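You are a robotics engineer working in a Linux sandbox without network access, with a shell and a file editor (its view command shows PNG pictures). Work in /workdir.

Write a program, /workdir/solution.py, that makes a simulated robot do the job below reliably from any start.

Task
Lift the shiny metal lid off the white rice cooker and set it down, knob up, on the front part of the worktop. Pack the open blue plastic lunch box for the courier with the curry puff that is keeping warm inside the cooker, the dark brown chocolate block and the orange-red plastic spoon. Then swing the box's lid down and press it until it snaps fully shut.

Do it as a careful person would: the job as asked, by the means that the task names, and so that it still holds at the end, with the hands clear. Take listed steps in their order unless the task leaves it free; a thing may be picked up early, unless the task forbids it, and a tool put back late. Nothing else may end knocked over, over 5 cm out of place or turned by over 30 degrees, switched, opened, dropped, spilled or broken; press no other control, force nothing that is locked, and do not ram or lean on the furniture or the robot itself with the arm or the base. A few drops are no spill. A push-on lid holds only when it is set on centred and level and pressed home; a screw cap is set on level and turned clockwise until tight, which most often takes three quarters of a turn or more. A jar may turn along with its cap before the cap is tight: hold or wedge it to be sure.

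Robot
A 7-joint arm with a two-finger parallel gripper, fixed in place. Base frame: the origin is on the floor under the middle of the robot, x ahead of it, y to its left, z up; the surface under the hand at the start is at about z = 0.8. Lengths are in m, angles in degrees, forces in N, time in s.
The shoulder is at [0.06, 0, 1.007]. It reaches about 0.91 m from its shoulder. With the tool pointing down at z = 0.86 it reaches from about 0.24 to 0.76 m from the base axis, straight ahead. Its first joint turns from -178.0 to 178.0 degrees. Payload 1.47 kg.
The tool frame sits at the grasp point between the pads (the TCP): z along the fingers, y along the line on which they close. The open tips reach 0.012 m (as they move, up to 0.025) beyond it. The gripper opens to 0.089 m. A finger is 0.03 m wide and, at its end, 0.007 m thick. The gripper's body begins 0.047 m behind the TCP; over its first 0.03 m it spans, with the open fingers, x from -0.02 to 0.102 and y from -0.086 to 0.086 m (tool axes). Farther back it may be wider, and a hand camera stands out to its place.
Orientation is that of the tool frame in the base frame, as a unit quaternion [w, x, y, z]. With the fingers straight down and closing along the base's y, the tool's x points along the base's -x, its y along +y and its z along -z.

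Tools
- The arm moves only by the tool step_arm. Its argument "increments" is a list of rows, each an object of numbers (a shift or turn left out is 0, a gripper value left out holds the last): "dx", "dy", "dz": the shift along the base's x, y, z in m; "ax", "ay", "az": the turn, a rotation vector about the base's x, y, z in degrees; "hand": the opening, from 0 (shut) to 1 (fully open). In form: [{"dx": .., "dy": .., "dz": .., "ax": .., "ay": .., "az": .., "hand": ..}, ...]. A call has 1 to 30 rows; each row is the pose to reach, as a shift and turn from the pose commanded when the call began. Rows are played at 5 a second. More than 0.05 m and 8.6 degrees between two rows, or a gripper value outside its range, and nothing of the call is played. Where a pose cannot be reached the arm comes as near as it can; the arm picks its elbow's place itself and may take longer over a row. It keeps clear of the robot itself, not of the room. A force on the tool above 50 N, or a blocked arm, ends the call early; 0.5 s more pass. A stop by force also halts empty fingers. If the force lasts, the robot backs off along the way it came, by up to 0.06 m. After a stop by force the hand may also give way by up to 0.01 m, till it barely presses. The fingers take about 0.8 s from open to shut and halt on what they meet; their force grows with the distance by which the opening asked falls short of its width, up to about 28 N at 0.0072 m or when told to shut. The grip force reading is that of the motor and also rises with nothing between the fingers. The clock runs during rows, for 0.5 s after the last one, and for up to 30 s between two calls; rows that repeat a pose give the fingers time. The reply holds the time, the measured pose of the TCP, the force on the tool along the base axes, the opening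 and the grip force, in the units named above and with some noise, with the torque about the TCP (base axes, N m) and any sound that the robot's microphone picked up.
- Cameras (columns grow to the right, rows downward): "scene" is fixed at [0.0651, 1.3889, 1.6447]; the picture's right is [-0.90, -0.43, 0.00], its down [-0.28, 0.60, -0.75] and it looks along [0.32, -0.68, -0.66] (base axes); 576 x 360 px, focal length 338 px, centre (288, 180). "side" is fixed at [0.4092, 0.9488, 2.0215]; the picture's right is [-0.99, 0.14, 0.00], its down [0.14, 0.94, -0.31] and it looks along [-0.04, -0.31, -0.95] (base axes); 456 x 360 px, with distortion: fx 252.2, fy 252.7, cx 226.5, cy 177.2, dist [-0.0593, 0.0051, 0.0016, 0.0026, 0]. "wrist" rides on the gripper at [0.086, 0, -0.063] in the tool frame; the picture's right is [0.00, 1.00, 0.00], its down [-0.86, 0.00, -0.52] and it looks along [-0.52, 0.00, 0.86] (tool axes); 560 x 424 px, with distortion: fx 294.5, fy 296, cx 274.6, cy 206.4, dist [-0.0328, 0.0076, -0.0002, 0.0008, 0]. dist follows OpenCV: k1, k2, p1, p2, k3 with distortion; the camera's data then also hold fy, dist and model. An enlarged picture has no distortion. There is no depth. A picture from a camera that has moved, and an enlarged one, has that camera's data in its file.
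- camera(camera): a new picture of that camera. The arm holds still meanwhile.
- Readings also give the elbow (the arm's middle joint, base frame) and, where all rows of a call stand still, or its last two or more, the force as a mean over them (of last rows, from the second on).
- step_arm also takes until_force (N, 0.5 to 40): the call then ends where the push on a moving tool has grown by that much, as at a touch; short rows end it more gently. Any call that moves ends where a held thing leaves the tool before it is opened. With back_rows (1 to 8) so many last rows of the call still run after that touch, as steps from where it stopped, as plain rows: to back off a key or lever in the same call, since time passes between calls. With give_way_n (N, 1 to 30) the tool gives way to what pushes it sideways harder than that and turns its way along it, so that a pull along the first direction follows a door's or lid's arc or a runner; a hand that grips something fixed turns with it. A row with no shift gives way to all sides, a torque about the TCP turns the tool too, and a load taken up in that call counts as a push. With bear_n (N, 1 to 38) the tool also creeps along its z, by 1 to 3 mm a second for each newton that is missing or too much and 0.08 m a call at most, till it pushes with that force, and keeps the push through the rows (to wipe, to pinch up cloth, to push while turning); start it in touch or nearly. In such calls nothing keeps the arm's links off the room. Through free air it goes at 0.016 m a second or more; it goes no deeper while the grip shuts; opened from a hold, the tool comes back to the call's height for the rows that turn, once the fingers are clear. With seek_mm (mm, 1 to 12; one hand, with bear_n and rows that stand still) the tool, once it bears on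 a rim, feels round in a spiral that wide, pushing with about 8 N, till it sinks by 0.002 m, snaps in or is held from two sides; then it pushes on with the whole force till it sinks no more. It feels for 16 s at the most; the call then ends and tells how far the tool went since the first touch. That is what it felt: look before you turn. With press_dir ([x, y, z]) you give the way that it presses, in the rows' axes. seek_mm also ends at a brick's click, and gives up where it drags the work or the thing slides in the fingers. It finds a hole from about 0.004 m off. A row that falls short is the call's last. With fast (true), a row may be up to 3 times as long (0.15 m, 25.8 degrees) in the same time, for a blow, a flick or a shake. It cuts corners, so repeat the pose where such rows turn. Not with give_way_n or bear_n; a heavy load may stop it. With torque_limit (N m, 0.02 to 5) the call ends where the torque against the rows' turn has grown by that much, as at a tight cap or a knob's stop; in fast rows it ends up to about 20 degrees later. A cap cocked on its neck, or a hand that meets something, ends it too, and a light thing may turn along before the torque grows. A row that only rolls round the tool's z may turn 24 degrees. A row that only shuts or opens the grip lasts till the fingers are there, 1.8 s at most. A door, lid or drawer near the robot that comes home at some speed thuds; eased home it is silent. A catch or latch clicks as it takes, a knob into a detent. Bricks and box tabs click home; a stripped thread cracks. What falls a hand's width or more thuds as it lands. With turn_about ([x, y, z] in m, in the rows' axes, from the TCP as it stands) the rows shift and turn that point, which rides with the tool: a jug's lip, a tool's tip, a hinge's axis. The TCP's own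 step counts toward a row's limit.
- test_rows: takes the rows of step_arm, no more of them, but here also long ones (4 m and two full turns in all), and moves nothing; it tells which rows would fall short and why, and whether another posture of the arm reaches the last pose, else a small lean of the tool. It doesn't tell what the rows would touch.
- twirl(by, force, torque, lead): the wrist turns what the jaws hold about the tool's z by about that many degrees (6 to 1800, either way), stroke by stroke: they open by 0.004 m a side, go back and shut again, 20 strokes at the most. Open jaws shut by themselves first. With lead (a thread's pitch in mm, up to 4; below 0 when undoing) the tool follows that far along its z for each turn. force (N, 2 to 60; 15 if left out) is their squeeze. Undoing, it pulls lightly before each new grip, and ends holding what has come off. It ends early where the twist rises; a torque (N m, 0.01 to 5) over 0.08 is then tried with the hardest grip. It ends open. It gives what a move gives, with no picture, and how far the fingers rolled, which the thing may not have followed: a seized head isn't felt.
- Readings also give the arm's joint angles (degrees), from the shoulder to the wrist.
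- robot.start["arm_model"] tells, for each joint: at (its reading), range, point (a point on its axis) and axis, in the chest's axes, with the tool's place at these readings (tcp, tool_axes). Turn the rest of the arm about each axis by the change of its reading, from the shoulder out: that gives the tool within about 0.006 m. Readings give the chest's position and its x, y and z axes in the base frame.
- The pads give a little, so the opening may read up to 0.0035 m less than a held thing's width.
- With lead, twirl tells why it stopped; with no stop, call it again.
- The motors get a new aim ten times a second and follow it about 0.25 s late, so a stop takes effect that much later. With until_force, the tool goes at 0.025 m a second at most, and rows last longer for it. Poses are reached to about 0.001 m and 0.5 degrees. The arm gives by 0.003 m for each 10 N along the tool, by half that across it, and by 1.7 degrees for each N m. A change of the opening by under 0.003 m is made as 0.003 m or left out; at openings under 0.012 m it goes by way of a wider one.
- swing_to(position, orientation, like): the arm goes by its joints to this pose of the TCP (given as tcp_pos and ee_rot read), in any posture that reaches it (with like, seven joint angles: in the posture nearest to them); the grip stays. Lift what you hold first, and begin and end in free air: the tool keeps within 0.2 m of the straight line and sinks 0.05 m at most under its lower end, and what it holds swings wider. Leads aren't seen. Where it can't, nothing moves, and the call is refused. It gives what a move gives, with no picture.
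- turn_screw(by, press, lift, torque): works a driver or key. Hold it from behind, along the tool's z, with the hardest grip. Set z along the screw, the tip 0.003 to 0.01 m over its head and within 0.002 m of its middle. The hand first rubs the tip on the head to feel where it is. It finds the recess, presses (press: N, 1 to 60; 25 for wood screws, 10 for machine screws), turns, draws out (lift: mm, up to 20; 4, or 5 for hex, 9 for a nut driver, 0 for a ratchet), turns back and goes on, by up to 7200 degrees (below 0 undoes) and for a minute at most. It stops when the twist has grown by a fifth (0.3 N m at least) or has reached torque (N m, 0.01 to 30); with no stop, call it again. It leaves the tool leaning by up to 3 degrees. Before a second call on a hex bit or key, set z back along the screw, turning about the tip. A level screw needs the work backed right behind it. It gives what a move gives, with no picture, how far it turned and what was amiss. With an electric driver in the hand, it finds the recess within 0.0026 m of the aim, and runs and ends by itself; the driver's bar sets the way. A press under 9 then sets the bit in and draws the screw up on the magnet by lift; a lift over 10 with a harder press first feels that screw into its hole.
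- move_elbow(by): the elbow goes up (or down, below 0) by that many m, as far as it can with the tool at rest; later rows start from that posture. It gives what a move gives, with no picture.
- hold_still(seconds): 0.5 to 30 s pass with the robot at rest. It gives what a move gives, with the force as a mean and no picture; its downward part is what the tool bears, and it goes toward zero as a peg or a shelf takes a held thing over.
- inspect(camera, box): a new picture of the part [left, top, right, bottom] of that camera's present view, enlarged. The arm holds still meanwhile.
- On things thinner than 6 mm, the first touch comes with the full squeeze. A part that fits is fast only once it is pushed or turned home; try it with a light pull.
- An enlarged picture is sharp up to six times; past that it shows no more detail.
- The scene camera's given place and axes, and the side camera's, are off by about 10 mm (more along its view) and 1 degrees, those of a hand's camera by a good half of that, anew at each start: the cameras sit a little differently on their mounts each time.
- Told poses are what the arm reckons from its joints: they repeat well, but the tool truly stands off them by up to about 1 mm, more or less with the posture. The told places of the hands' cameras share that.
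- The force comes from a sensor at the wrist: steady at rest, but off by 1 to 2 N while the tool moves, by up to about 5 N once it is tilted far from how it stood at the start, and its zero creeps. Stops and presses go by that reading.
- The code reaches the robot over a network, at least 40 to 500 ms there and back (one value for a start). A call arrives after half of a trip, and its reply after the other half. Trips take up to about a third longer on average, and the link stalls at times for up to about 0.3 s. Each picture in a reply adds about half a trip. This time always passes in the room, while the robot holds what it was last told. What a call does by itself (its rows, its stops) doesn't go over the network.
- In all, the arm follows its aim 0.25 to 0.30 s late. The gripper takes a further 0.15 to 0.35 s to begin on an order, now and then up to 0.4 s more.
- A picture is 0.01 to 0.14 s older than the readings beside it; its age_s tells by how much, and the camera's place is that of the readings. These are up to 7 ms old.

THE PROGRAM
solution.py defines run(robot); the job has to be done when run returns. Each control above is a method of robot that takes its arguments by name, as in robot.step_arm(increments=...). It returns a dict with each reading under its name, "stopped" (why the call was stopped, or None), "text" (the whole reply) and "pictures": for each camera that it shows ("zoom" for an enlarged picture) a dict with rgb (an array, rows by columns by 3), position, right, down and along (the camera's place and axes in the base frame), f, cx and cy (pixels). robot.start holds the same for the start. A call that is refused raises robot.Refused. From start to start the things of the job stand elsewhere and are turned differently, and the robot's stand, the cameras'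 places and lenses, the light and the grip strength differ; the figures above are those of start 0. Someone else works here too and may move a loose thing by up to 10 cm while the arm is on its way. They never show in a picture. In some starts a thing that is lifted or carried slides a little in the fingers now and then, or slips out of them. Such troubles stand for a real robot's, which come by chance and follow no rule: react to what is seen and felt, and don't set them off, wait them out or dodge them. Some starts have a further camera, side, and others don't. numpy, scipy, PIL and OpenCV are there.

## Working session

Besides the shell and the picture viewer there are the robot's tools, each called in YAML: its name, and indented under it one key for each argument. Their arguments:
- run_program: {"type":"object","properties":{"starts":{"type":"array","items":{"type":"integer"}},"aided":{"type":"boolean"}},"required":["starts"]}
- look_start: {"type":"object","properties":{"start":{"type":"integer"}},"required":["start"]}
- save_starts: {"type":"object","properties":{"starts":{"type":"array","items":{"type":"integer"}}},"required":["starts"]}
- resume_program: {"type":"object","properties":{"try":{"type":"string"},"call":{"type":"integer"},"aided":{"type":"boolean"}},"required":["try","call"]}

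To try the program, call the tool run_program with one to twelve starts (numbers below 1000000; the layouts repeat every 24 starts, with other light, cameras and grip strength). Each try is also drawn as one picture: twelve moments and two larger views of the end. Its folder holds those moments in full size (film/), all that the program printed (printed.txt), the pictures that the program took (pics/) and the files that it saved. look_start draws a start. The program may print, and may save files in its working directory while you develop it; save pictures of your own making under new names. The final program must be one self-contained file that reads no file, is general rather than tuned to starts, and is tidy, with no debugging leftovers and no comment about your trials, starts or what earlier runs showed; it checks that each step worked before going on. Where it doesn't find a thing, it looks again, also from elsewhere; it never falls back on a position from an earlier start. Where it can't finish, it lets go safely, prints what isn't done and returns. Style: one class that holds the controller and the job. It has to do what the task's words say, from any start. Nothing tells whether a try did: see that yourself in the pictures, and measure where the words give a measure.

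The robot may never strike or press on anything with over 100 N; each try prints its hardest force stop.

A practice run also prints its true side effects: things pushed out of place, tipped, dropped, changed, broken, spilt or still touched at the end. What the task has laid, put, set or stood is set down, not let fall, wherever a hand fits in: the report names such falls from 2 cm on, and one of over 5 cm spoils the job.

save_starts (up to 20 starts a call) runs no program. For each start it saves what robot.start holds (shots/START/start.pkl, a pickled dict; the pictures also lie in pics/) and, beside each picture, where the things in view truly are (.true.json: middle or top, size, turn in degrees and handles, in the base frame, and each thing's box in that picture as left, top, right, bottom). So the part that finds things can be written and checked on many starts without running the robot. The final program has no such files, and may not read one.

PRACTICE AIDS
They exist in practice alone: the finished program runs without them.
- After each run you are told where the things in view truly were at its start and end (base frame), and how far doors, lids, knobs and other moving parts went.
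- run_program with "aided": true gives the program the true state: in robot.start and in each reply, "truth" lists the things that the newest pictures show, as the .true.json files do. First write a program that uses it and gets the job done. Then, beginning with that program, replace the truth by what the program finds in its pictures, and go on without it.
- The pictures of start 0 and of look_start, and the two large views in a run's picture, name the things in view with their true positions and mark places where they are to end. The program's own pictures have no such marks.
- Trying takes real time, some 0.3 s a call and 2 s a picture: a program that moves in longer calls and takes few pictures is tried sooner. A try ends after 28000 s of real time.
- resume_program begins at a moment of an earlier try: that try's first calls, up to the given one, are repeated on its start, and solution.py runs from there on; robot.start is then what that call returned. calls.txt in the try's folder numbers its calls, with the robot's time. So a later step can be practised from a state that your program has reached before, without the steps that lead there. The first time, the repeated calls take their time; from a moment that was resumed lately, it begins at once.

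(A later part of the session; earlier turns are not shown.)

run_program:
  starts: [50,52,53,56,58,59,61,64,65,67,70,71]
  aided: true

```text
start 50: the program ran to its end; ended at 266 s after 115 calls; force stops 0; side effects: none; picture: runs/020_start50/film.png
truly, at the start (base frame, m): rice cooker lid middle [0.69, 0.295, 0.982], turned -135.0 degrees; worktop top [0.4, 0.63, 0.8], turned 180.0 degrees; lunch box top [0.328, 0.328, 0.804], turned -96.0 degrees; chocolate block middle [0.496, 0.509, 0.81], turned 113.0 degrees; soup spoon middle [0.314, 0.553, 0.803], turned 43.0 degrees; lunch box lid middle [0.439, 0.315, 0.91], turned to 105.0 degrees (shut 0.0, open 105.0); mixer whisk middle [0.547, 0.05, 1.078], turned to -0.0 degrees (shut 0.0, open 360.0); mixer head middle [0.729, 0.05, 1.142], turned to 52.0 degrees (shut 0.0, open 52.0); dispenser tap middle [0.402, -0.19, 1.231], turned to 0.0 degrees (shut 0.0, open 60.0); water temperature dial middle [0.355, -0.19, 1.165], turned to 0.0 degrees (shut 0.0, open 240.0); lunch box middle [0.328, 0.328, 0.821], turned -96.0 degrees; cook lever middle [0.598, 0.387, 0.871], turned to -0.0 degrees (shut 0.0, open 16.0); almond drop bottle middle [0.835, 0.197, 1.16], turned -125.0 degrees; rice cooker pot middle [0.69, 0.295, 0.899], turned -135.0 degrees; coriander seed jar middle [0.83, 0.305, 1.122], turned -113.0 degrees; garlic powder jar middle [0.83, 0.253, 1.097], turned -117.0 degrees
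truly, at the end (base frame, m): rice cooker lid middle [0.35, 0.738, 0.828], turned -47.0 degrees; worktop top [0.4, 0.63, 0.8], turned 180.0 degrees; lunch box top [0.33, 0.33, 0.804], turned -97.0 degrees; chocolate block middle [0.304, 0.284, 0.814], turned -140.0 degrees; soup spoon middle [0.358, 0.327, 0.807], turned 84.0 degrees; lunch box lid middle [0.327, 0.33, 0.867], turned to -0.0 degrees (shut 0.0, open 105.0); lunch box middle [0.33, 0.33, 0.821], turned -97.0 degrees; cook lever middle [0.598, 0.387, 0.871], turned to -0.0 degrees (shut 0.0, open 16.0); mixer whisk middle [0.547, 0.05, 1.078], turned to -0.0 degrees (shut 0.0, open 360.0); rice cooker pot middle [0.69, 0.295, 0.899], turned -135.0 degrees
truly, parts that move: lunch box lid turns from 0 (shut) to 105 (open) degrees: 105 at the start, -0 to 105 on the way, -0 at the end; mixer whisk turns from 0 (shut) to 360 (open) degrees: -0 at the start, -0 to -0 on the way, -0 at the end; mixer head turns from 0 (shut) to 52 (open) degrees: 52 at the start, 52 to 52 on the way, 52 at the end; dispenser tap turns from 0 (shut) to 60 (open) degrees: 0 at the start, 0 to 0 on the way, 0 at the end; water temperature dial turns from 0 (shut) to 240 (open) degrees: 0 at the start, 0 to 0 on the way, 0 at the end; cook lever turns from 0 (shut) to 16 (open) degrees: -0 at the start, -0 to -0 on the way, -0 at the end; pot cupboard left door turns from 0 (shut) to 92 (open) degrees: 0 at the start, 0 to 0 on the way, 0 at the end; pot cupboard right door turns from 0 (shut) to 92 (open) degrees: 0 at the start, 0 to 0 on the way, 0 at the end
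The lunch box is packed and shut.
kn=13 li=8 grcu=22 pacu=0 grch=7 pach=0 grsp=2 pasp=0 sw=0 cpu 35 t 266

start 52: the program ran to its end; ended at 270 s after 129 calls; force stops 0; side effects: none; picture: runs/020_start52/film.png
truly, at the start (base frame, m): rice cooker lid middle [0.69, 0.245, 0.982], turned -135.0 degrees; worktop top [0.4, 0.58, 0.8], turned 180.0 degrees; lunch box top [0.369, 0.251, 0.804], turned 158.0 degrees; chocolate block middle [0.56, 0.466, 0.81], turned -108.0 degrees; soup spoon middle [0.282, 0.578, 0.803], turned 61.0 degrees; lunch box lid middle [0.328, 0.147, 0.91], turned to 105.0 degrees (shut 0.0, open 105.0); mixer whisk middle [0.547, 0.0, 1.078], turned to -0.0 degrees (shut 0.0, open 360.0); cook lever middle [0.598, 0.337, 0.871], turned to -0.0 degrees (shut 0.0, open 16.0); lunch box middle [0.369, 0.251, 0.821], turned 158.0 degrees; rice cooker pot middle [0.69, 0.245, 0.899], turned -135.0 degrees; canister lid middle [0.735, 0.44, 1.045], turned 180.0 degrees; rice cooker middle [0.687, 0.248, 0.875], turned -135.0 degrees; mixer head middle [0.729, 0.0, 1.142], turned to 52.0 degrees (shut 0.0, open 52.0); coriander seed jar middle [0.83, 0.255, 1.122], turned -113.0 degrees; garlic powder jar middle [0.83, 0.203, 1.097], turned -117.0 degrees; cumin jar middle [0.83, 0.31, 1.11], turned -118.0 degrees
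truly, at the end (base frame, m): rice cooker lid middle [0.4, 0.506, 0.828], turned -80.0 degrees; worktop top [0.4, 0.58, 0.8], turned 180.0 degrees; lunch box top [0.369, 0.251, 0.804], turned 158.0 degrees; chocolate block middle [0.424, 0.251, 0.814], turned -40.0 degrees; soup spoon middle [0.359, 0.225, 0.807], turned 162.0 degrees; lunch box lid middle [0.37, 0.253, 0.867], turned to -0.0 degrees (shut 0.0, open 105.0); lunch box middle [0.369, 0.251, 0.821], turned 158.0 degrees; cook lever middle [0.598, 0.337, 0.871], turned to -0.0 degrees (shut 0.0, open 16.0); mixer whisk middle [0.547, 0.0, 1.078], turned to -0.0 degrees (shut 0.0, open 360.0); rice cooker pot middle [0.69, 0.245, 0.899], turned -135.0 degrees; rice cooker middle [0.687, 0.248, 0.875], turned -135.0 degrees; canister lid middle [0.735, 0.44, 1.045], turned 180.0 degrees; green canister middle [0.735, 0.44, 0.92], turned 180.0 degrees; rice cooker cord middle [0.686, 0.128, 0.812]; mango middle [0.629, 0.584, 0.837], turned 165.0 degrees; mango middle [0.621, 0.626, 0.888], turned -160.0 degrees
truly, parts that move: lunch box lid turns from 0 (shut) to 105 (open) degrees: 105 at the start, -0 to 105 on the way, -0 at the end; mixer whisk turns from 0 (shut) to 360 (open) degrees: -0 at the start, -0 to -0 on the way, -0 at the end; cook lever turns from 0 (shut) to 16 (open) degrees: -0 at the start, -0 to -0 on the way, -0 at the end; mixer head turns from 0 (shut) to 52 (open) degrees: 52 at the start, 52 to 52 on the way, 52 at the end; pot cupboard right door turns from 0 (shut) to 92 (open) degrees: 0 at the start, 0 to 0 on the way, 0 at the end; pot cupboard left door turns from 0 (shut) to 92 (open) degrees: 0 at the start, 0 to 0 on the way, 0 at the end; cutlery unit top drawer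 slides from 0 (shut) to 380 (open) mm: 0 at the start, 0 to 0 on the way, 0 at the end; dispenser tap turns from 0 (shut) to 60 (open) degrees: 0 at the start, 0 to 0 on the way, 0 at the end
The lunch box is packed and shut.
kn=12 li=11 grcu=20 pacu=0 grch=8 pach=0 grsp=5 pasp=0 sw=0 cpu 37 t 270

start 53: the program ran to its end; ended at 353 s after 161 calls; force stops 0; side effects: none; picture: runs/020_start53/film.png
truly, at the start (base frame, m): rice cooker lid middle [0.74, 0.245, 0.982], turned -135.0 degrees; worktop top [0.45, 0.58, 0.8], turned 180.0 degrees; lunch box top [0.367, 0.22, 0.804], turned -134.0 degrees; chocolate block middle [0.359, 0.402, 0.81], turned 62.0 degrees; soup spoon middle [0.361, 0.548, 0.803], turned -179.0 degrees; lunch box lid middle [0.447, 0.142, 0.91], turned to 105.0 degrees (shut 0.0, open 105.0)
truly, at the end (base frame, m): rice cooker lid middle [0.394, 0.72, 0.828], turned -70.0 degrees; worktop top [0.45, 0.58, 0.8], turned 180.0 degrees; lunch box top [0.37, 0.221, 0.804], turned -134.0 degrees; chocolate block middle [0.391, 0.271, 0.814], turned 177.0 degrees; soup spoon middle [0.39, 0.201, 0.807], turned -132.0 degrees; lunch box lid middle [0.368, 0.223, 0.867], turned to -0.0 degrees (shut 0.0, open 105.0); lunch box middle [0.37, 0.221, 0.821], turned -134.0 degrees; mixer whisk middle [0.597, 0.0, 1.078], turned to -0.0 degrees (shut 0.0, open 360.0); cook lever middle [0.648, 0.337, 0.871], turned to -0.0 degrees (shut 0.0, open 16.0); rice cooker pot middle [0.74, 0.245, 0.899], turned -135.0 degrees; rice cooker middle [0.737, 0.248, 0.875], turned -135.0 degrees
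truly, parts that move: lunch box lid turns from 0 (shut) to 105 (open) degrees: 105 at the start, -0 to 105 on the way, -0 at the end; mixer whisk turns from 0 (shut) to 360 (open) degrees: -0 at the start, -0 to -0 on the way, -0 at the end; cook lever turns from 0 (shut) to 16 (open) degrees: -0 at the start, -0 to -0 on the way, -0 at the end; mixer head turns from 0 (shut) to 52 (open) degrees: 52 at the start, 52 to 52 on the way, 52 at the end; pot cupboard left door turns from 0 (shut) to 92 (open) degrees: 0 at the start, 0 to 0 on the way, 0 at the end; water temperature dial turns from 0 (shut) to 240 (open) degrees: 0 at the start, 0 to 0 on the way, 0 at the end; cutlery unit top drawer slides from 0 (shut) to 380 (open) mm: 0 at the start, 0 to 0 on the way, 0 at the end; pot cupboard right door turns from 0 (shut) to 92 (open) degrees: 0 at the start, 0 to 0 on the way, 0 at the end
pack: stopped in row 4: the held thing left the tool; the commanded pose is now the measured one
pack: lost the spoon
The lunch box is packed and shut.
kn=10 li=7 grcu=21 pacu=3 grch=6 pach=0 grsp=2 pasp=0 grsp=12 pasp=1 grsp=30 grsp=30 pasp=0 sw=0 cpu 46 t 353

start 56: the program ran to its end; ended at 298 s after 133 calls; force stops 0; side effects: none; picture: runs/020_start56/film.png
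truly, at the start (base frame, m): rice cooker lid middle [0.69, 0.195, 0.982], turned -135.0 degrees; worktop top [0.4, 0.53, 0.8], turned 180.0 degrees; lunch box top [0.368, 0.102, 0.804], turned 7.0 degrees; chocolate block middle [0.432, 0.362, 0.81], turned -73.0 degrees; soup spoon middle [0.447, 0.541, 0.803], turned 84.0 degrees; lunch box lid middle [0.355, 0.213, 0.91], turned to 105.0 degrees (shut 0.0, open 105.0); mixer whisk middle [0.547, -0.05, 1.078], turned to -0.0 degrees (shut 0.0, open 360.0); water temperature dial middle [0.355, -0.29, 1.165], turned to 0.0 degrees (shut 0.0, open 240.0); dispenser tap middle [0.402, -0.29, 1.231], turned to 0.0 degrees (shut 0.0, open 60.0); mixer head middle [0.729, -0.05, 1.142], turned to 52.0 degrees (shut 0.0, open 52.0); lunch box middle [0.368, 0.102, 0.821], turned 7.0 degrees; stand mixer middle [0.65, -0.05, 0.924], turned -90.0 degrees; mixer speed dial middle [0.755, -0.129, 0.93], turned to 0.0 degrees (shut 0.0, open 120.0); mixer bowl middle [0.691, -0.305, 1.293], turned -120.0 degrees; rice cooker cord middle [0.686, 0.078, 0.812]; almond drop bottle middle [0.835, 0.097, 1.16], turned -125.0 degrees
truly, at the end (base frame, m): rice cooker lid middle [0.344, 0.74, 0.828], turned -84.0 degrees; worktop top [0.4, 0.53, 0.8], turned 180.0 degrees; lunch box top [0.372, 0.103, 0.804], turned 7.0 degrees; chocolate block middle [0.424, 0.09, 0.814], turned -23.0 degrees; soup spoon middle [0.369, 0.131, 0.807], turned -172.0 degrees; lunch box lid middle [0.372, 0.101, 0.867], turned to -0.0 degrees (shut 0.0, open 105.0); mixer whisk middle [0.547, -0.05, 1.078], turned to -0.0 degrees (shut 0.0, open 360.0); lunch box middle [0.372, 0.103, 0.821], turned 7.0 degrees; water temperature dial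 middle [0.355, -0.29, 1.165], turned to 0.0 degrees (shut 0.0, open 240.0); cook lever middle [0.598, 0.287, 0.871], turned to -0.0 degrees (shut 0.0, open 16.0); mixer head middle [0.729, -0.05, 1.142], turned to 52.0 degrees (shut 0.0, open 52.0); rice cooker pot middle [0.69, 0.195, 0.899], turned -135.0 degrees; dispenser tap middle [0.402, -0.29, 1.231], turned to 0.0 degrees (shut 0.0, open 60.0); rice cooker cord middle [0.686, 0.078, 0.812]; rice cooker middle [0.687, 0.198, 0.875], turned -135.0 degrees; stand mixer middle [0.65, -0.05, 0.924], turned -90.0 degrees
truly, parts that move: lunch box lid turns from 0 (shut) to 105 (open) degrees: 105 at the start, -0 to 105 on the way, -0 at the end; mixer whisk turns from 0 (shut) to 360 (open) degrees: -0 at the start, -0 to -0 on the way, -0 at the end; water temperature dial turns from 0 (shut) to 240 (open) degrees: 0 at the start, 0 to 0 on the way, 0 at the end; dispenser tap turns from 0 (shut) to 60 (open) degrees: 0 at the start, 0 to 0 on the way, 0 at the end; mixer head turns from 0 (shut) to 52 (open) degrees: 52 at the start, 52 to 52 on the way, 52 at the end; mixer speed dial turns from 0 (shut) to 120 (open) degrees: 0 at the start, 0 to 0 on the way, 0 at the end; cook lever turns from 0 (shut) to 16 (open) degrees: -0 at the start, -0 to -0 on the way, -0 at the end; pot cupboard left door turns from 0 (shut) to 92 (open) degrees: 0 at the start, 0 to 0 on the way, 0 at the end
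The lunch box is packed and shut.
kn=10 li=7 grcu=20 grcu=30 pacu=0 grch=6 pach=0 grsp=8 pasp=0 sw=0 cpu 38 t 298

start 58: the program ran to its end; ended at 430 s after 175 calls; force stops 0; side effects: none; picture: runs/020_start58/film.png
truly, at the start (base frame, m): rice cooker lid middle [0.74, 0.245, 0.982], turned -135.0 degrees; worktop top [0.45, 0.58, 0.8], turned 180.0 degrees; lunch box top [0.402, 0.173, 0.804], turned -122.0 degrees; chocolate block middle [0.402, 0.392, 0.81], turned 76.0 degrees; soup spoon middle [0.351, 0.621, 0.803], turned 54.0 degrees; lunch box lid middle [0.497, 0.114, 0.91], turned to 105.0 degrees (shut 0.0, open 105.0); mixer whisk middle [0.597, 0.0, 1.078], turned to -0.0 degrees (shut 0.0, open 360.0); lunch box middle [0.402, 0.173, 0.821], turned -122.0 degrees; water temperature dial middle [0.405, -0.24, 1.165], turned to 0.0 degrees (shut 0.0, open 240.0); cook lever middle [0.648, 0.337, 0.871], turned to -0.0 degrees (shut 0.0, open 16.0); dispenser tap middle [0.452, -0.24, 1.231], turned to 0.0 degrees (shut 0.0, open 60.0)
truly, at the end (base frame, m): rice cooker lid middle [0.448, 0.526, 0.828], turned -126.0 degrees; worktop top [0.45, 0.58, 0.8], turned 180.0 degrees; lunch box top [0.403, 0.173, 0.804], turned -122.0 degrees; chocolate block middle [0.413, 0.227, 0.814], turned 173.0 degrees; soup spoon middle [0.427, 0.159, 0.807], turned -121.0 degrees; lunch box lid middle [0.401, 0.175, 0.867], turned to -0.0 degrees (shut 0.0, open 105.0); lunch box middle [0.403, 0.173, 0.821], turned -122.0 degrees; mixer whisk middle [0.597, 0.0, 1.078], turned to -0.0 degrees (shut 0.0, open 360.0); cook lever middle [0.648, 0.337, 0.871], turned to -0.0 degrees (shut 0.0, open 16.0); rice cooker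 pot middle [0.74, 0.245, 0.899], turned -135.0 degrees; rice cooker middle [0.737, 0.248, 0.875], turned -135.0 degrees
truly, parts that move: lunch box lid turns from 0 (shut) to 105 (open) degrees: 105 at the start, -0 to 105 on the way, -0 at the end; mixer whisk turns from 0 (shut) to 360 (open) degrees: -0 at the start, -0 to -0 on the way, -0 at the end; water temperature dial turns from 0 (shut) to 240 (open) degrees: 0 at the start, 0 to 0 on the way, 0 at the end; cook lever turns from 0 (shut) to 16 (open) degrees: -0 at the start, -0 to -0 on the way, -0 at the end; dispenser tap turns from 0 (shut) to 60 (open) degrees: 0 at the start, 0 to 0 on the way, 0 at the end; mixer head turns from 0 (shut) to 52 (open) degrees: 52 at the start, 52 to 52 on the way, 52 at the end; pot cupboard right door turns from 0 (shut) to 92 (open) degrees: 0 at the start, 0 to 0 on the way, 0 at the end; pot cupboard left door turns from 0 (shut) to 92 (open) degrees: 0 at the start, 0 to 0 on the way, 0 at the end
pack: lost the curry puff
pack: stopped in row 16: the held thing left the tool; the commanded pose is now the measured one
The lunch box is packed and shut.
kn=33 li=29 grcu=20 pacu=0 grcu=21 pacu=0 grch=6 pach=0 grsp=15 pasp=0 grsp=36 grsp=36 pasp=0 sw=7 cpu 51 t 430

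start 59: the program ran to its end; ended at 239 s after 126 calls; force stops 1, the hardest at 50 N; side effects: rice lid was dropped, not set down; rice cooker lid was let fall 18 cm into its place; picture: runs/020_start59/film.png
truly, at the start (base frame, m): rice cooker lid middle [0.69, 0.295, 0.982], turned -135.0 degrees; worktop top [0.4, 0.63, 0.8], turned 180.0 degrees; lunch box top [0.283, 0.117, 0.804], turned -84.0 degrees; chocolate block middle [0.436, 0.61, 0.81], turned 49.0 degrees; soup spoon middle [0.315, 0.628, 0.803], turned -121.0 degrees; lunch box lid middle [0.394, 0.128, 0.91], turned to 105.0 degrees (shut 0.0, open 105.0); lunch box middle [0.283, 0.117, 0.821], turned -84.0 degrees; mixer whisk middle [0.547, 0.05, 1.078], turned to -0.0 degrees (shut 0.0, open 360.0)
truly, at the end (base frame, m): rice cooker lid middle [0.427, 0.263, 0.828], turned -44.0 degrees; worktop top [0.4, 0.63, 0.8], turned 180.0 degrees; curry puff middle [0.69, 0.286, 0.853], turned -180.0 degrees; lunch box top [0.276, 0.112, 0.804], turned -80.0 degrees; chocolate block middle [0.436, 0.61, 0.81], turned 49.0 degrees; soup spoon middle [0.315, 0.628, 0.803], turned -121.0 degrees; lunch box lid middle [0.275, 0.111, 0.87], turned to 2.6 degrees (shut 0.0, open 105.0); mixer whisk middle [0.547, 0.05, 1.078], turned to -0.0 degrees (shut 0.0, open 360.0); cook lever middle [0.598, 0.387, 0.871], turned to -0.0 degrees (shut 0.0, open 16.0); rice cooker pot middle [0.69, 0.295, 0.899], turned -135.0 degrees; lunch box middle [0.276, 0.112, 0.821], turned -80.0 degrees; rice cooker middle [0.687, 0.298, 0.875], turned -135.0 degrees; rice cooker cord middle [0.686, 0.178, 0.812]; mixer head middle [0.729, 0.05, 1.142], turned to 52.0 degrees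 (shut 0.0, open 52.0); canister lid middle [0.735, 0.49, 1.045], turned 180.0 degrees; stand mixer middle [0.65, 0.05, 0.924], turned -90.0 degrees
truly, parts that move: lunch box lid turns from 0 (shut) to 105 (open) degrees: 105 at the start, 2.6 to 105 on the way, 2.6 at the end; mixer whisk turns from 0 (shut) to 360 (open) degrees: -0 at the start, -0 to -0 on the way, -0 at the end; water temperature dial turns from 0 (shut) to 240 (open) degrees: 0 at the start, 0 to 0 on the way, 0 at the end; dispenser tap turns from 0 (shut) to 60 (open) degrees: 0 at the start, 0 to 0 on the way, 0 at the end; cook lever turns from 0 (shut) to 16 (open) degrees: -0 at the start, -0 to -0 on the way, -0 at the end; mixer head turns from 0 (shut) to 52 (open) degrees: 52 at the start, 52 to 52 on the way, 52 at the end; cutlery unit top drawer slides from 0 (shut) to 380 (open) mm: 0 at the start, 0 to 0 on the way, 0 at the end
move_lid: stopped in row 7: the held thing left the tool; the commanded pose is now the measured one
move_lid: stopped in row 5: the force on the tool passed its limit at 50 N (the readings are from after the stop); the commanded pose is now the measured one
move_lid: the hand met something over the lid
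move_lid: the hand met something over the lid
move_lid: the hand met something over the lid
move_lid: the hand met something over the lid
move_lid: the hand met something over the lid
move_lid: the hand met something over the lid
Giving up: the hand met something over the lid
Not done: set the cooker's lid down, pack the curry puff, pack the chocolate, pack the spoon, shut the box
kn=8 kn=71 kn=66 kn=62 kn=62 kn=66 kn=70 kn=58 cpu 20 t 239

start 61: the program ran to its end; ended at 294 s after 138 calls; force stops 0; side effects: none; picture: runs/020_start61/film.png
truly, at the start (base frame, m): rice cooker lid middle [0.69, 0.295, 0.982], turned -135.0 degrees; worktop top [0.4, 0.63, 0.8], turned 180.0 degrees; lunch box top [0.284, 0.119, 0.804], turned -83.0 degrees; chocolate block middle [0.244, 0.491, 0.81], turned 94.0 degrees; soup spoon middle [0.265, 0.382, 0.803], turned 131.0 degrees; lunch box lid middle [0.395, 0.132, 0.91], turned to 105.0 degrees (shut 0.0, open 105.0); water temperature dial middle [0.355, -0.19, 1.165], turned to 0.0 degrees (shut 0.0, open 240.0); dispenser tap middle [0.402, -0.19, 1.231], turned to 0.0 degrees (shut 0.0, open 60.0); mixer whisk middle [0.547, 0.05, 1.078], turned to -0.0 degrees (shut 0.0, open 360.0); lunch box middle [0.284, 0.119, 0.821], turned -83.0 degrees; mixer head middle [0.729, 0.05, 1.142], turned to 52.0 degrees (shut 0.0, open 52.0); mixer bowl middle [0.691, -0.205, 1.293], turned -120.0 degrees
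truly, at the end (base frame, m): rice cooker lid middle [0.37, 0.731, 0.828], turned -48.0 degrees; worktop top [0.4, 0.63, 0.8], turned 180.0 degrees; lunch box top [0.287, 0.12, 0.804], turned -83.0 degrees; chocolate block middle [0.273, 0.067, 0.814], turned 166.0 degrees; soup spoon middle [0.314, 0.124, 0.807], turned 95.0 degrees; lunch box lid middle [0.284, 0.119, 0.867], turned to -0.0 degrees (shut 0.0, open 105.0); lunch box middle [0.287, 0.12, 0.821], turned -83.0 degrees; mixer whisk middle [0.547, 0.05, 1.078], turned to -0.0 degrees (shut 0.0, open 360.0); water temperature dial middle [0.355, -0.19, 1.165], turned to 0.0 degrees (shut 0.0, open 240.0); dispenser tap middle [0.402, -0.19, 1.231], turned to 0.0 degrees (shut 0.0, open 60.0)
truly, parts that move: lunch box lid turns from 0 (shut) to 105 (open) degrees: 105 at the start, -0 to 105 on the way, -0 at the end; water temperature dial turns from 0 (shut) to 240 (open) degrees: 0 at the start, 0 to 0 on the way, 0 at the end; dispenser tap turns from 0 (shut) to 60 (open) degrees: 0 at the start, 0 to 0 on the way, 0 at the end; mixer whisk turns from 0 (shut) to 360 (open) degrees: -0 at the start, -0 to -0 on the way, -0 at the end; mixer head turns from 0 (shut) to 52 (open) degrees: 52 at the start, 52 to 52 on the way, 52 at the end; cook lever turns from 0 (shut) to 16 (open) degrees: -0 at the start, -0 to -0 on the way, -0 at the end; pot cupboard left door turns from 0 (shut) to 92 (open) degrees: 0 at the start, 0 to 0 on the way, 0 at the end; cutlery unit top drawer slides from 0 (shut) to 380 (open) mm: 0 at the start, 0 to 0 on the way, 0 at the end
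pack: stopped in row 3: the held thing left the tool; the commanded pose is now the measured one
The lunch box is packed and shut.
kn=7 li=2 grcu=22 pacu=0 grch=6 pach=0 grsp=2 grsp=2 pasp=0 sw=1 cpu 35 t 294

start 64: the program ran to its end; ended at 365 s after 155 calls; force stops 0; side effects: none; picture: runs/020_start64/film.png
truly, at the start (base frame, m): rice cooker lid middle [0.74, 0.245, 0.982], turned -135.0 degrees; worktop top [0.45, 0.58, 0.8], turned 180.0 degrees; lunch box top [0.424, 0.32, 0.804], turned 163.0 degrees; chocolate block middle [0.396, 0.546, 0.81], turned 161.0 degrees; soup spoon middle [0.394, 0.468, 0.803], turned -166.0 degrees; lunch box lid middle [0.392, 0.213, 0.91], turned to 105.0 degrees (shut 0.0, open 105.0)
truly, at the end (base frame, m): rice cooker lid middle [0.399, 0.721, 0.828], turned -70.0 degrees; worktop top [0.45, 0.58, 0.8], turned 180.0 degrees; lunch box top [0.424, 0.32, 0.804], turned 163.0 degrees; chocolate block middle [0.382, 0.355, 0.814], turned -84.0 degrees; soup spoon middle [0.415, 0.293, 0.807], turned -16.0 degrees; lunch box lid middle [0.425, 0.323, 0.867], turned to -0.0 degrees (shut 0.0, open 105.0); lunch box middle [0.424, 0.32, 0.821], turned 163.0 degrees; cook lever middle [0.648, 0.337, 0.871], turned to -0.0 degrees (shut 0.0, open 16.0); canister lid middle [0.785, 0.44, 1.045], turned 180.0 degrees; rice cooker pot middle [0.74, 0.245, 0.899], turned -135.0 degrees; rice cooker middle [0.737, 0.248, 0.875], turned -135.0 degrees; green canister middle [0.785, 0.44, 0.92], turned 180.0 degrees; mango middle [0.67, 0.627, 0.888], turned -160.0 degrees; mango middle [0.679, 0.584, 0.837], turned 165.0 degrees; mixer whisk middle [0.597, 0.0, 1.078], turned to -0.0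 degrees (shut 0.0, open 360.0); mango middle [0.637, 0.679, 0.842], turned -92.0 degrees
truly, parts that move: lunch box lid turns from 0 (shut) to 105 (open) degrees: 105 at the start, -0 to 105 on the way, -0 at the end; mixer whisk turns from 0 (shut) to 360 (open) degrees: -0 at the start, -0 to -0 on the way, -0 at the end; cook lever turns from 0 (shut) to 16 (open) degrees: -0 at the start, -0 to -0 on the way, -0 at the end; mixer head turns from 0 (shut) to 52 (open) degrees: 52 at the start, 52 to 52 on the way, 52 at the end; pot cupboard left door turns from 0 (shut) to 92 (open) degrees: 0 at the start, 0 to 0 on the way, 0 at the end; pot cupboard right door turns from 0 (shut) to 92 (open) degrees: 0 at the start, 0 to 0 on the way, 0 at the end; water temperature dial turns from 0 (shut) to 240 (open) degrees: 0 at the start, 0 to 0 on the way, 0 at the end; cutlery unit top drawer slides from 0 (shut) to 380 (open) mm: 0 at the start, 0 to 0 on the way, 0 at the end
pack: stopped in row 1: the held thing left the tool; the commanded pose is now the measured one
pack: stopped in row 3: the held thing left the tool; the commanded pose is now the measured one
The lunch box is packed and shut.
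kn=10 li=6 grcu=21 grcu=31 pacu=0 grch=6 pach=0 grsp=2 pasp=0 grsp=4 grsp=3 pasp=0 sw=0 cpu 51 t 365

start 65: the program ran to its end; ended at 241 s after 112 calls; force stops 0; side effects: none; picture: runs/020_start65/film.png
truly, at the start (base frame, m): rice cooker lid middle [0.732, -0.315, 0.982], turned 180.0 degrees; worktop top [0.764, 0.127, 0.8], turned 135.0 degrees; lunch box top [0.517, 0.013, 0.804], turned -103.0 degrees; chocolate block middle [0.71, -0.034, 0.81], turned 164.0 degrees; soup spoon middle [0.723, 0.135, 0.803], turned -82.0 degrees; lunch box lid middle [0.626, -0.012, 0.91], turned to 105.0 degrees (shut 0.0, open 105.0); mixer whisk middle [0.457, -0.387, 1.078], turned to -0.0 degrees (shut 0.0, open 360.0); lunch box middle [0.517, 0.013, 0.821], turned -103.0 degrees; cook lever middle [0.732, -0.185, 0.871], turned to -0.0 degrees (shut 0.0, open 16.0)
truly, at the end (base frame, m): rice cooker lid middle [0.425, -0.195, 0.828], turned 152.0 degrees; worktop top [0.764, 0.127, 0.8], turned 135.0 degrees; lunch box top [0.519, 0.013, 0.804], turned -103.0 degrees; chocolate block middle [0.51, 0.066, 0.814], turned -125.0 degrees; soup spoon middle [0.543, 0.006, 0.807], turned -99.0 degrees; lunch box lid middle [0.517, 0.014, 0.867], turned to -0.0 degrees (shut 0.0, open 105.0); lunch box middle [0.519, 0.013, 0.821], turned -103.0 degrees; cook lever middle [0.732, -0.185, 0.871], turned to -0.0 degrees (shut 0.0, open 16.0); mixer whisk middle [0.457, -0.387, 1.078], turned to -0.0 degrees (shut 0.0, open 360.0)
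truly, parts that move: lunch box lid turns from 0 (shut) to 105 (open) degrees: 105 at the start, -0 to 105 on the way, -0 at the end; mixer whisk turns from 0 (shut) to 360 (open) degrees: -0 at the start, -0 to -0 on the way, -0 at the end; cook lever turns from 0 (shut) to 16 (open) degrees: -0 at the start, -0 to -0 on the way, -0 at the end; mixer head turns from 0 (shut) to 52 (open) degrees: 52 at the start, 52 to 52 on the way, 52 at the end; cutlery unit top drawer slides from 0 (shut) to 380 (open) mm: 0 at the start, 0 to 0 on the way, 0 at the end; water temperature dial turns from 0 (shut) to 240 (open) degrees: 0 at the start, 0 to 0 on the way, 0 at the end; dispenser tap turns from 0 (shut) to 60 (open) degrees: 0 at the start, 0 to 0 on the way, 0 at the end; pot cupboard right door turns from 0 (shut) to 92 (open) degrees: 0 at the start, 0 to 0 on the way, 0 at the end
The lunch box is packed and shut.
kn=24 li=20 grcu=30 pacu=0 grch=13 pach=0 grsp=12 pasp=0 sw=0 cpu 36 t 241

start 67: the program ran to its end; ended at 253 s after 115 calls; force stops 0; side effects: none; picture: runs/020_start67/film.png
truly, at the start (base frame, m): rice cooker lid middle [0.69, 0.195, 0.982], turned -135.0 degrees; worktop top [0.4, 0.53, 0.8], turned 180.0 degrees; lunch box top [0.339, 0.187, 0.804], turned -162.0 degrees; chocolate block middle [0.394, 0.529, 0.81], turned -100.0 degrees; soup spoon middle [0.291, 0.351, 0.803], turned 19.0 degrees; lunch box lid middle [0.373, 0.081, 0.91], turned to 105.0 degrees (shut 0.0, open 105.0); lunch box middle [0.339, 0.187, 0.821], turned -162.0 degrees; cook lever middle [0.598, 0.287, 0.871], turned to -0.0 degrees (shut 0.0, open 16.0); mixer whisk middle [0.547, -0.05, 1.078], turned to -0.0 degrees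 (shut 0.0, open 360.0); canister lid middle [0.735, 0.39, 1.045], turned 180.0 degrees; rice cooker pot middle [0.69, 0.195, 0.899], turned -135.0 degrees; rice cooker middle [0.687, 0.198, 0.875], turned -135.0 degrees
truly, at the end (base frame, m): rice cooker lid middle [0.38, 0.729, 0.828], turned -87.0 degrees; worktop top [0.4, 0.53, 0.8], turned 180.0 degrees; lunch box top [0.34, 0.188, 0.804], turned -162.0 degrees; chocolate block middle [0.381, 0.222, 0.814], turned -59.0 degrees; soup spoon middle [0.365, 0.165, 0.807], turned 17.0 degrees; lunch box lid middle [0.339, 0.191, 0.867], turned to -0.0 degrees (shut 0.0, open 105.0); lunch box middle [0.34, 0.188, 0.821], turned -162.0 degrees; cook lever middle [0.598, 0.287, 0.871], turned to -0.0 degrees (shut 0.0, open 16.0); mixer whisk middle [0.547, -0.05, 1.078], turned to -0.0 degrees (shut 0.0, open 360.0); rice cooker pot middle [0.69, 0.195, 0.899], turned -135.0 degrees; rice cooker middle [0.687, 0.198, 0.875], turned -135.0 degrees; canister lid middle [0.735, 0.39, 1.045], turned 180.0 degrees
truly, parts that move: lunch box lid turns from 0 (shut) to 105 (open) degrees: 105 at the start, -0 to 105 on the way, -0 at the end; cook lever turns from 0 (shut) to 16 (open) degrees: -0 at the start, -0 to -0 on the way, -0 at the end; mixer whisk turns from 0 (shut) to 360 (open) degrees: -0 at the start, -0 to -0 on the way, -0 at the end; mixer head turns from 0 (shut) to 52 (open) degrees: 52 at the start, 52 to 52 on the way, 52 at the end; pot cupboard left door turns from 0 (shut) to 92 (open) degrees: 0 at the start, 0 to 0 on the way, 0 at the end; pot cupboard right door turns from 0 (shut) to 92 (open) degrees: 0 at the start, 0 to 0 on the way, 0 at the end; cutlery unit top drawer slides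 from 0 (shut) to 380 (open) mm: 0 at the start, 0 to 0 on the way, 0 at the end; water temperature dial turns from 0 (shut) to 240 (open) degrees: 0 at the start, 0 to 0 on the way, 0 at the end
The lunch box is packed and shut.
kn=8 li=5 grcu=20 pacu=1 grch=6 pach=0 grsp=2 pasp=3 sw=0 cpu 31 t 253

start 70: the program ran to its end; ended at 289 s after 137 calls; force stops 0; side effects: none; picture: runs/020_start70/film.png
truly, at the start (base frame, m): rice cooker lid middle [0.69, 0.295, 0.982], turned -135.0 degrees; worktop top [0.4, 0.63, 0.8], turned 180.0 degrees; lunch box top [0.352, 0.248, 0.804], turned 115.0 degrees; chocolate block middle [0.26, 0.435, 0.81], turned 36.0 degrees; soup spoon middle [0.305, 0.71, 0.803], turned -76.0 degrees; lunch box lid middle [0.25, 0.201, 0.91], turned to 105.0 degrees (shut 0.0, open 105.0); mixer whisk middle [0.547, 0.05, 1.078], turned to -0.0 degrees (shut 0.0, open 360.0); mixer head middle [0.729, 0.05, 1.142], turned to 52.0 degrees (shut 0.0, open 52.0); lunch box middle [0.352, 0.248, 0.821], turned 115.0 degrees; cook lever middle [0.598, 0.387, 0.871], turned to -0.0 degrees (shut 0.0, open 16.0); dispenser tap middle [0.402, -0.19, 1.231], turned to 0.0 degrees (shut 0.0, open 60.0); water temperature dial middle [0.355, -0.19, 1.165], turned to 0.0 degrees (shut 0.0, open 240.0); rice cooker pot middle [0.69, 0.295, 0.899], turned -135.0 degrees; almond drop bottle middle [0.835, 0.197, 1.16], turned -125.0 degrees
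truly, at the end (base frame, m): rice cooker lid middle [0.455, 0.495, 0.828], turned -20.0 degrees; worktop top [0.4, 0.63, 0.8], turned 180.0 degrees; lunch box top [0.352, 0.248, 0.804], turned 115.0 degrees; chocolate block middle [0.349, 0.302, 0.814], turned -64.0 degrees; soup spoon middle [0.325, 0.237, 0.807], turned -65.0 degrees; lunch box lid middle [0.354, 0.249, 0.867], turned to -0.0 degrees (shut 0.0, open 105.0); lunch box middle [0.352, 0.248, 0.821], turned 115.0 degrees; mixer whisk middle [0.547, 0.05, 1.078], turned to -0.0 degrees (shut 0.0, open 360.0); cook lever middle [0.598, 0.387, 0.871], turned to -0.0 degrees (shut 0.0, open 16.0); rice cooker pot middle [0.69, 0.295, 0.899], turned -135.0 degrees; rice cooker middle [0.687, 0.298, 0.875], turned -135.0 degrees; rice cooker cord middle [0.686, 0.179, 0.812]; canister lid middle [0.735, 0.49, 1.045], turned 180.0 degrees; mixer head middle [0.729, 0.05, 1.142], turned to 52.0 degrees (shut 0.0, open 52.0); stand mixer middle [0.65, 0.05, 0.924], turned -90.0 degrees; green canister middle [0.735, 0.49, 0.92], turned 180.0 degrees
truly, parts that move: lunch box lid turns from 0 (shut) to 105 (open) degrees: 105 at the start, -0 to 105 on the way, -0 at the end; mixer whisk turns from 0 (shut) to 360 (open) degrees: -0 at the start, -0 to -0 on the way, -0 at the end; mixer head turns from 0 (shut) to 52 (open) degrees: 52 at the start, 52 to 52 on the way, 52 at the end; cook lever turns from 0 (shut) to 16 (open) degrees: -0 at the start, -0 to -0 on the way, -0 at the end; dispenser tap turns from 0 (shut) to 60 (open) degrees: 0 at the start, 0 to 0 on the way, 0 at the end; water temperature dial turns from 0 (shut) to 240 (open) degrees: 0 at the start, 0 to 0 on the way, 0 at the end
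pack: stopped in row 10: the held thing left the tool; the commanded pose is now the measured one
The lunch box is packed and shut.
kn=12 li=7 grcu=22 grcu=44 pacu=0 grch=6 pach=0 grsp=6 pasp=0 grsp=2 pasp=0 sw=0 cpu 47 t 289

start 71: the program ran to its end; ended at 287 s after 117 calls; force stops 0; side effects: none; picture: runs/020_start71/film.png
truly, at the start (base frame, m): rice cooker lid middle [0.74, 0.295, 0.982], turned -135.0 degrees; worktop top [0.45, 0.63, 0.8], turned 180.0 degrees; lunch box top [0.419, 0.146, 0.804], turned -173.0 degrees; chocolate block middle [0.448, 0.548, 0.81], turned -72.0 degrees; soup spoon middle [0.404, 0.671, 0.803], turned 41.0 degrees; lunch box lid middle [0.434, 0.035, 0.91], turned to 105.0 degrees (shut 0.0, open 105.0)
truly, at the end (base frame, m): rice cooker lid middle [0.395, 0.39, 0.828], turned -134.0 degrees; worktop top [0.45, 0.63, 0.8], turned 180.0 degrees; lunch box top [0.42, 0.147, 0.804], turned -173.0 degrees; chocolate block middle [0.467, 0.172, 0.814], turned 77.0 degrees; soup spoon middle [0.427, 0.117, 0.807], turned 12.0 degrees; lunch box lid middle [0.42, 0.149, 0.867], turned to -0.0 degrees (shut 0.0, open 105.0); mixer whisk middle [0.597, 0.05, 1.078], turned to -0.0 degrees (shut 0.0, open 360.0); lunch box middle [0.42, 0.147, 0.821], turned -173.0 degrees; cook lever middle [0.648, 0.387, 0.871], turned to -0.0 degrees (shut 0.0, open 16.0); rice cooker pot middle [0.74, 0.295, 0.899], turned -135.0 degrees; rice cooker middle [0.737, 0.298, 0.875], turned -135.0 degrees; rice cooker cord middle [0.736, 0.178, 0.812]; water temperature dial middle [0.405, -0.19, 1.165], turned to 0.0 degrees (shut 0.0, open 240.0); mixer head middle [0.779, 0.05, 1.142], turned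 to 52.0 degrees (shut 0.0, open 52.0); stand mixer middle [0.7, 0.05, 0.924], turned -90.0 degrees; dispenser tap middle [0.452, -0.19, 1.231], turned to 0.0 degrees (shut 0.0, open 60.0)
truly, parts that move: lunch box lid turns from 0 (shut) to 105 (open) degrees: 105 at the start, -0 to 105 on the way, -0 at the end; mixer whisk turns from 0 (shut) to 360 (open) degrees: -0 at the start, -0 to -0 on the way, -0 at the end; water temperature dial turns from 0 (shut) to 240 (open) degrees: 0 at the start, 0 to 0 on the way, 0 at the end; dispenser tap turns from 0 (shut) to 60 (open) degrees: 0 at the start, 0 to 0 on the way, 0 at the end; cook lever turns from 0 (shut) to 16 (open) degrees: -0 at the start, -0 to -0 on the way, -0 at the end; mixer head turns from 0 (shut) to 52 (open) degrees: 52 at the start, 52 to 52 on the way, 52 at the end; cutlery unit top drawer slides from 0 (shut) to 380 (open) mm: 0 at the start, 0 to 0 on the way, 0 at the end; pot cupboard left door turns from 0 (shut) to 92 (open) degrees: 0 at the start, 0 to 0 on the way, 0 at the end
The lunch box is packed and shut.
kn=12 li=8 grcu=32 pacu=1 grch=7 pach=0 grsp=4 pasp=6 sw=0 cpu 35 t 287
```

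```bash
cd /workdir; sed -n '/plan_knob/,$p' runs/020_start59/log.txt | cut -c1-190 | head -34
```

```text
PLAN plan_knob_grasp cost 8.3 [0.684 0.297 1.011] r 0.69 yaw,lean [-24. -24.] 1.4s
  t28 [0.6269, 0.3177, 1.1023] F [0.4, 0.0, 0.6] w 0.0889 0.0 [43, 19, -7, 80, -28, 63, 66] 
TRAVEL 0.6s None
  t30 [0.6269, 0.3177, 1.1023] F [0.3, 0.1, 0.8] w 0.0707 0.1 [43, 19, -7, 80, -28, 63, 66] 
  t32 [0.6546, 0.3078, 1.0573] F [0.4, -0.1, 0.5] w 0.0707 0.0 [41, 23, -8, 81, -28, 58, 66] 
  t35 [0.6838, 0.2969, 1.0111] F [0.2, 0.0, 0.6] w 0.0707 0.0 [38, 27, -8, 82, -28, 51, 66] 
  t38 [0.6841, 0.2973, 1.0115] F [0.7, 0.3, 0.9] w 0.0353 27.4 [38, 27, -8, 82, -28, 51, 66] 
  t40 [0.6841, 0.2968, 1.0631] F [0.5, 0.0, -0.8] w 0.0353 27.4 [38, 27, -7, 75, -26, 58, 62] 
  t42 [0.5438, 0.2971, 1.0763] F [0.2, 0.0, 0.8] w 0.0 23.0 [46, 3, -5, 103, -34, 60, 75] stopped in row 7: the held thing left the tool
RECOVER
  t44 [0.5439, 0.2973, 1.0761] F [0.3, 0.0, 0.7] w 0.0 22.7 [46, 3, -5, 103, -34, 60, 75] 
find lid
SEEN scene lid [0.412 0.257 0.759] 0 152 was None
  t49 [0.3732, 0.3096, 0.9307] F [0.1, 0.2, 0.6] w 0.0 22.8 [51, 1, 2, 122, -21, 64, 118] 
TRAVEL 0.5s None
  t51 [0.3733, 0.3095, 0.9307] F [0.1, 0.1, 0.6] w 0.0889 0.1 [51, 1, 2, 122, -21, 64, 118] 
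PLAN plan_lid_spot cost 2.1 [0.399 0.412 0.856] r 0.53 yaw,lean [  7. -19.] 0.5s
PLAN plan_lid_spot cost 3.4 [0.396 0.409 0.857] r 0.53 yaw,lean [ 24. -24.] 0.4s
PLAN plan_lid_spot cost 1.1 [0.395 0.415 0.854] r 0.53 yaw,lean [ 0. -6.] 0.4s
PLAN plan_knob_grasp cost 71.0 [0.412 0.257 0.813] r 0.44 yaw,lean [ 0. -6.] 1.4s
  t56 [0.3895, 0.2783, 1.0283] F [0.2, -0.1, 0.3] w 0.0889 0.0 [49, -10, -3, 118, -11, 71, 55] 
  t60 [0.4019, 0.2499, 0.9222] F [0.2, -0.2, 0.0] w 0.0889 0.0 [52, -10, -16, 137, -3, 46, 2] 
  t61 [0.402, 0.2502, 0.922] F [0.1, -0.1, 0.1] w 0.0889 0.0 [36, -9, 0, 137, 0, 46, 0] 
TRAVEL 0.4s None
  t62 [0.4021, 0.2501, 0.9221] F [0.1, 0.0, 0.2] w 0.0707 0.1 [36, -9, 0, 137, 0, 46, 0] 
  t64 [0.4066, 0.2527, 0.8758] F [-1.4, -1.3, 4.0] w 0.0711 0.6 [36, -3, 0, 139, 0, 38, 0] stopped in row 5: the force on the tool passed its limit at 50 N (the readings are from after the s
RECOVER
  t66 [0.4066, 0.2527, 0.8758] F [-1.3, -1.2, 3.8] w 0.0711 0.6 [36, -3, 0, 139, 0, 38, 0] 
  t68 [0.4022, 0.2495, 0.929] F [0.1, 0.1, 0.2] w 0.0707 0.0 [36, -10, 0, 136, 0, 48, 0] 
find lid
SEEN scene lid [0.419 0.258 0.8  ] 0 180 was (array([0.412, 0.257, 0.759]), 0)
SEEN scene box [0.276 0.112 0.8  ] -80  was (array([0.281, 0.115, 0.8  ]), -82)
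  t72 [0.392, 0.285, 1.0285] F [0.1, 0.1, 0.4] w 0.0707 0.1 [32, -8, 13, 116, -9, 72, 63] 
  t75 [0.381, 0.3129, 0.9707] F [0.1, 0.1, 0.5] w 0.0707 0.2 [33, 0, 20, 116, -21, 71, 117] 
```

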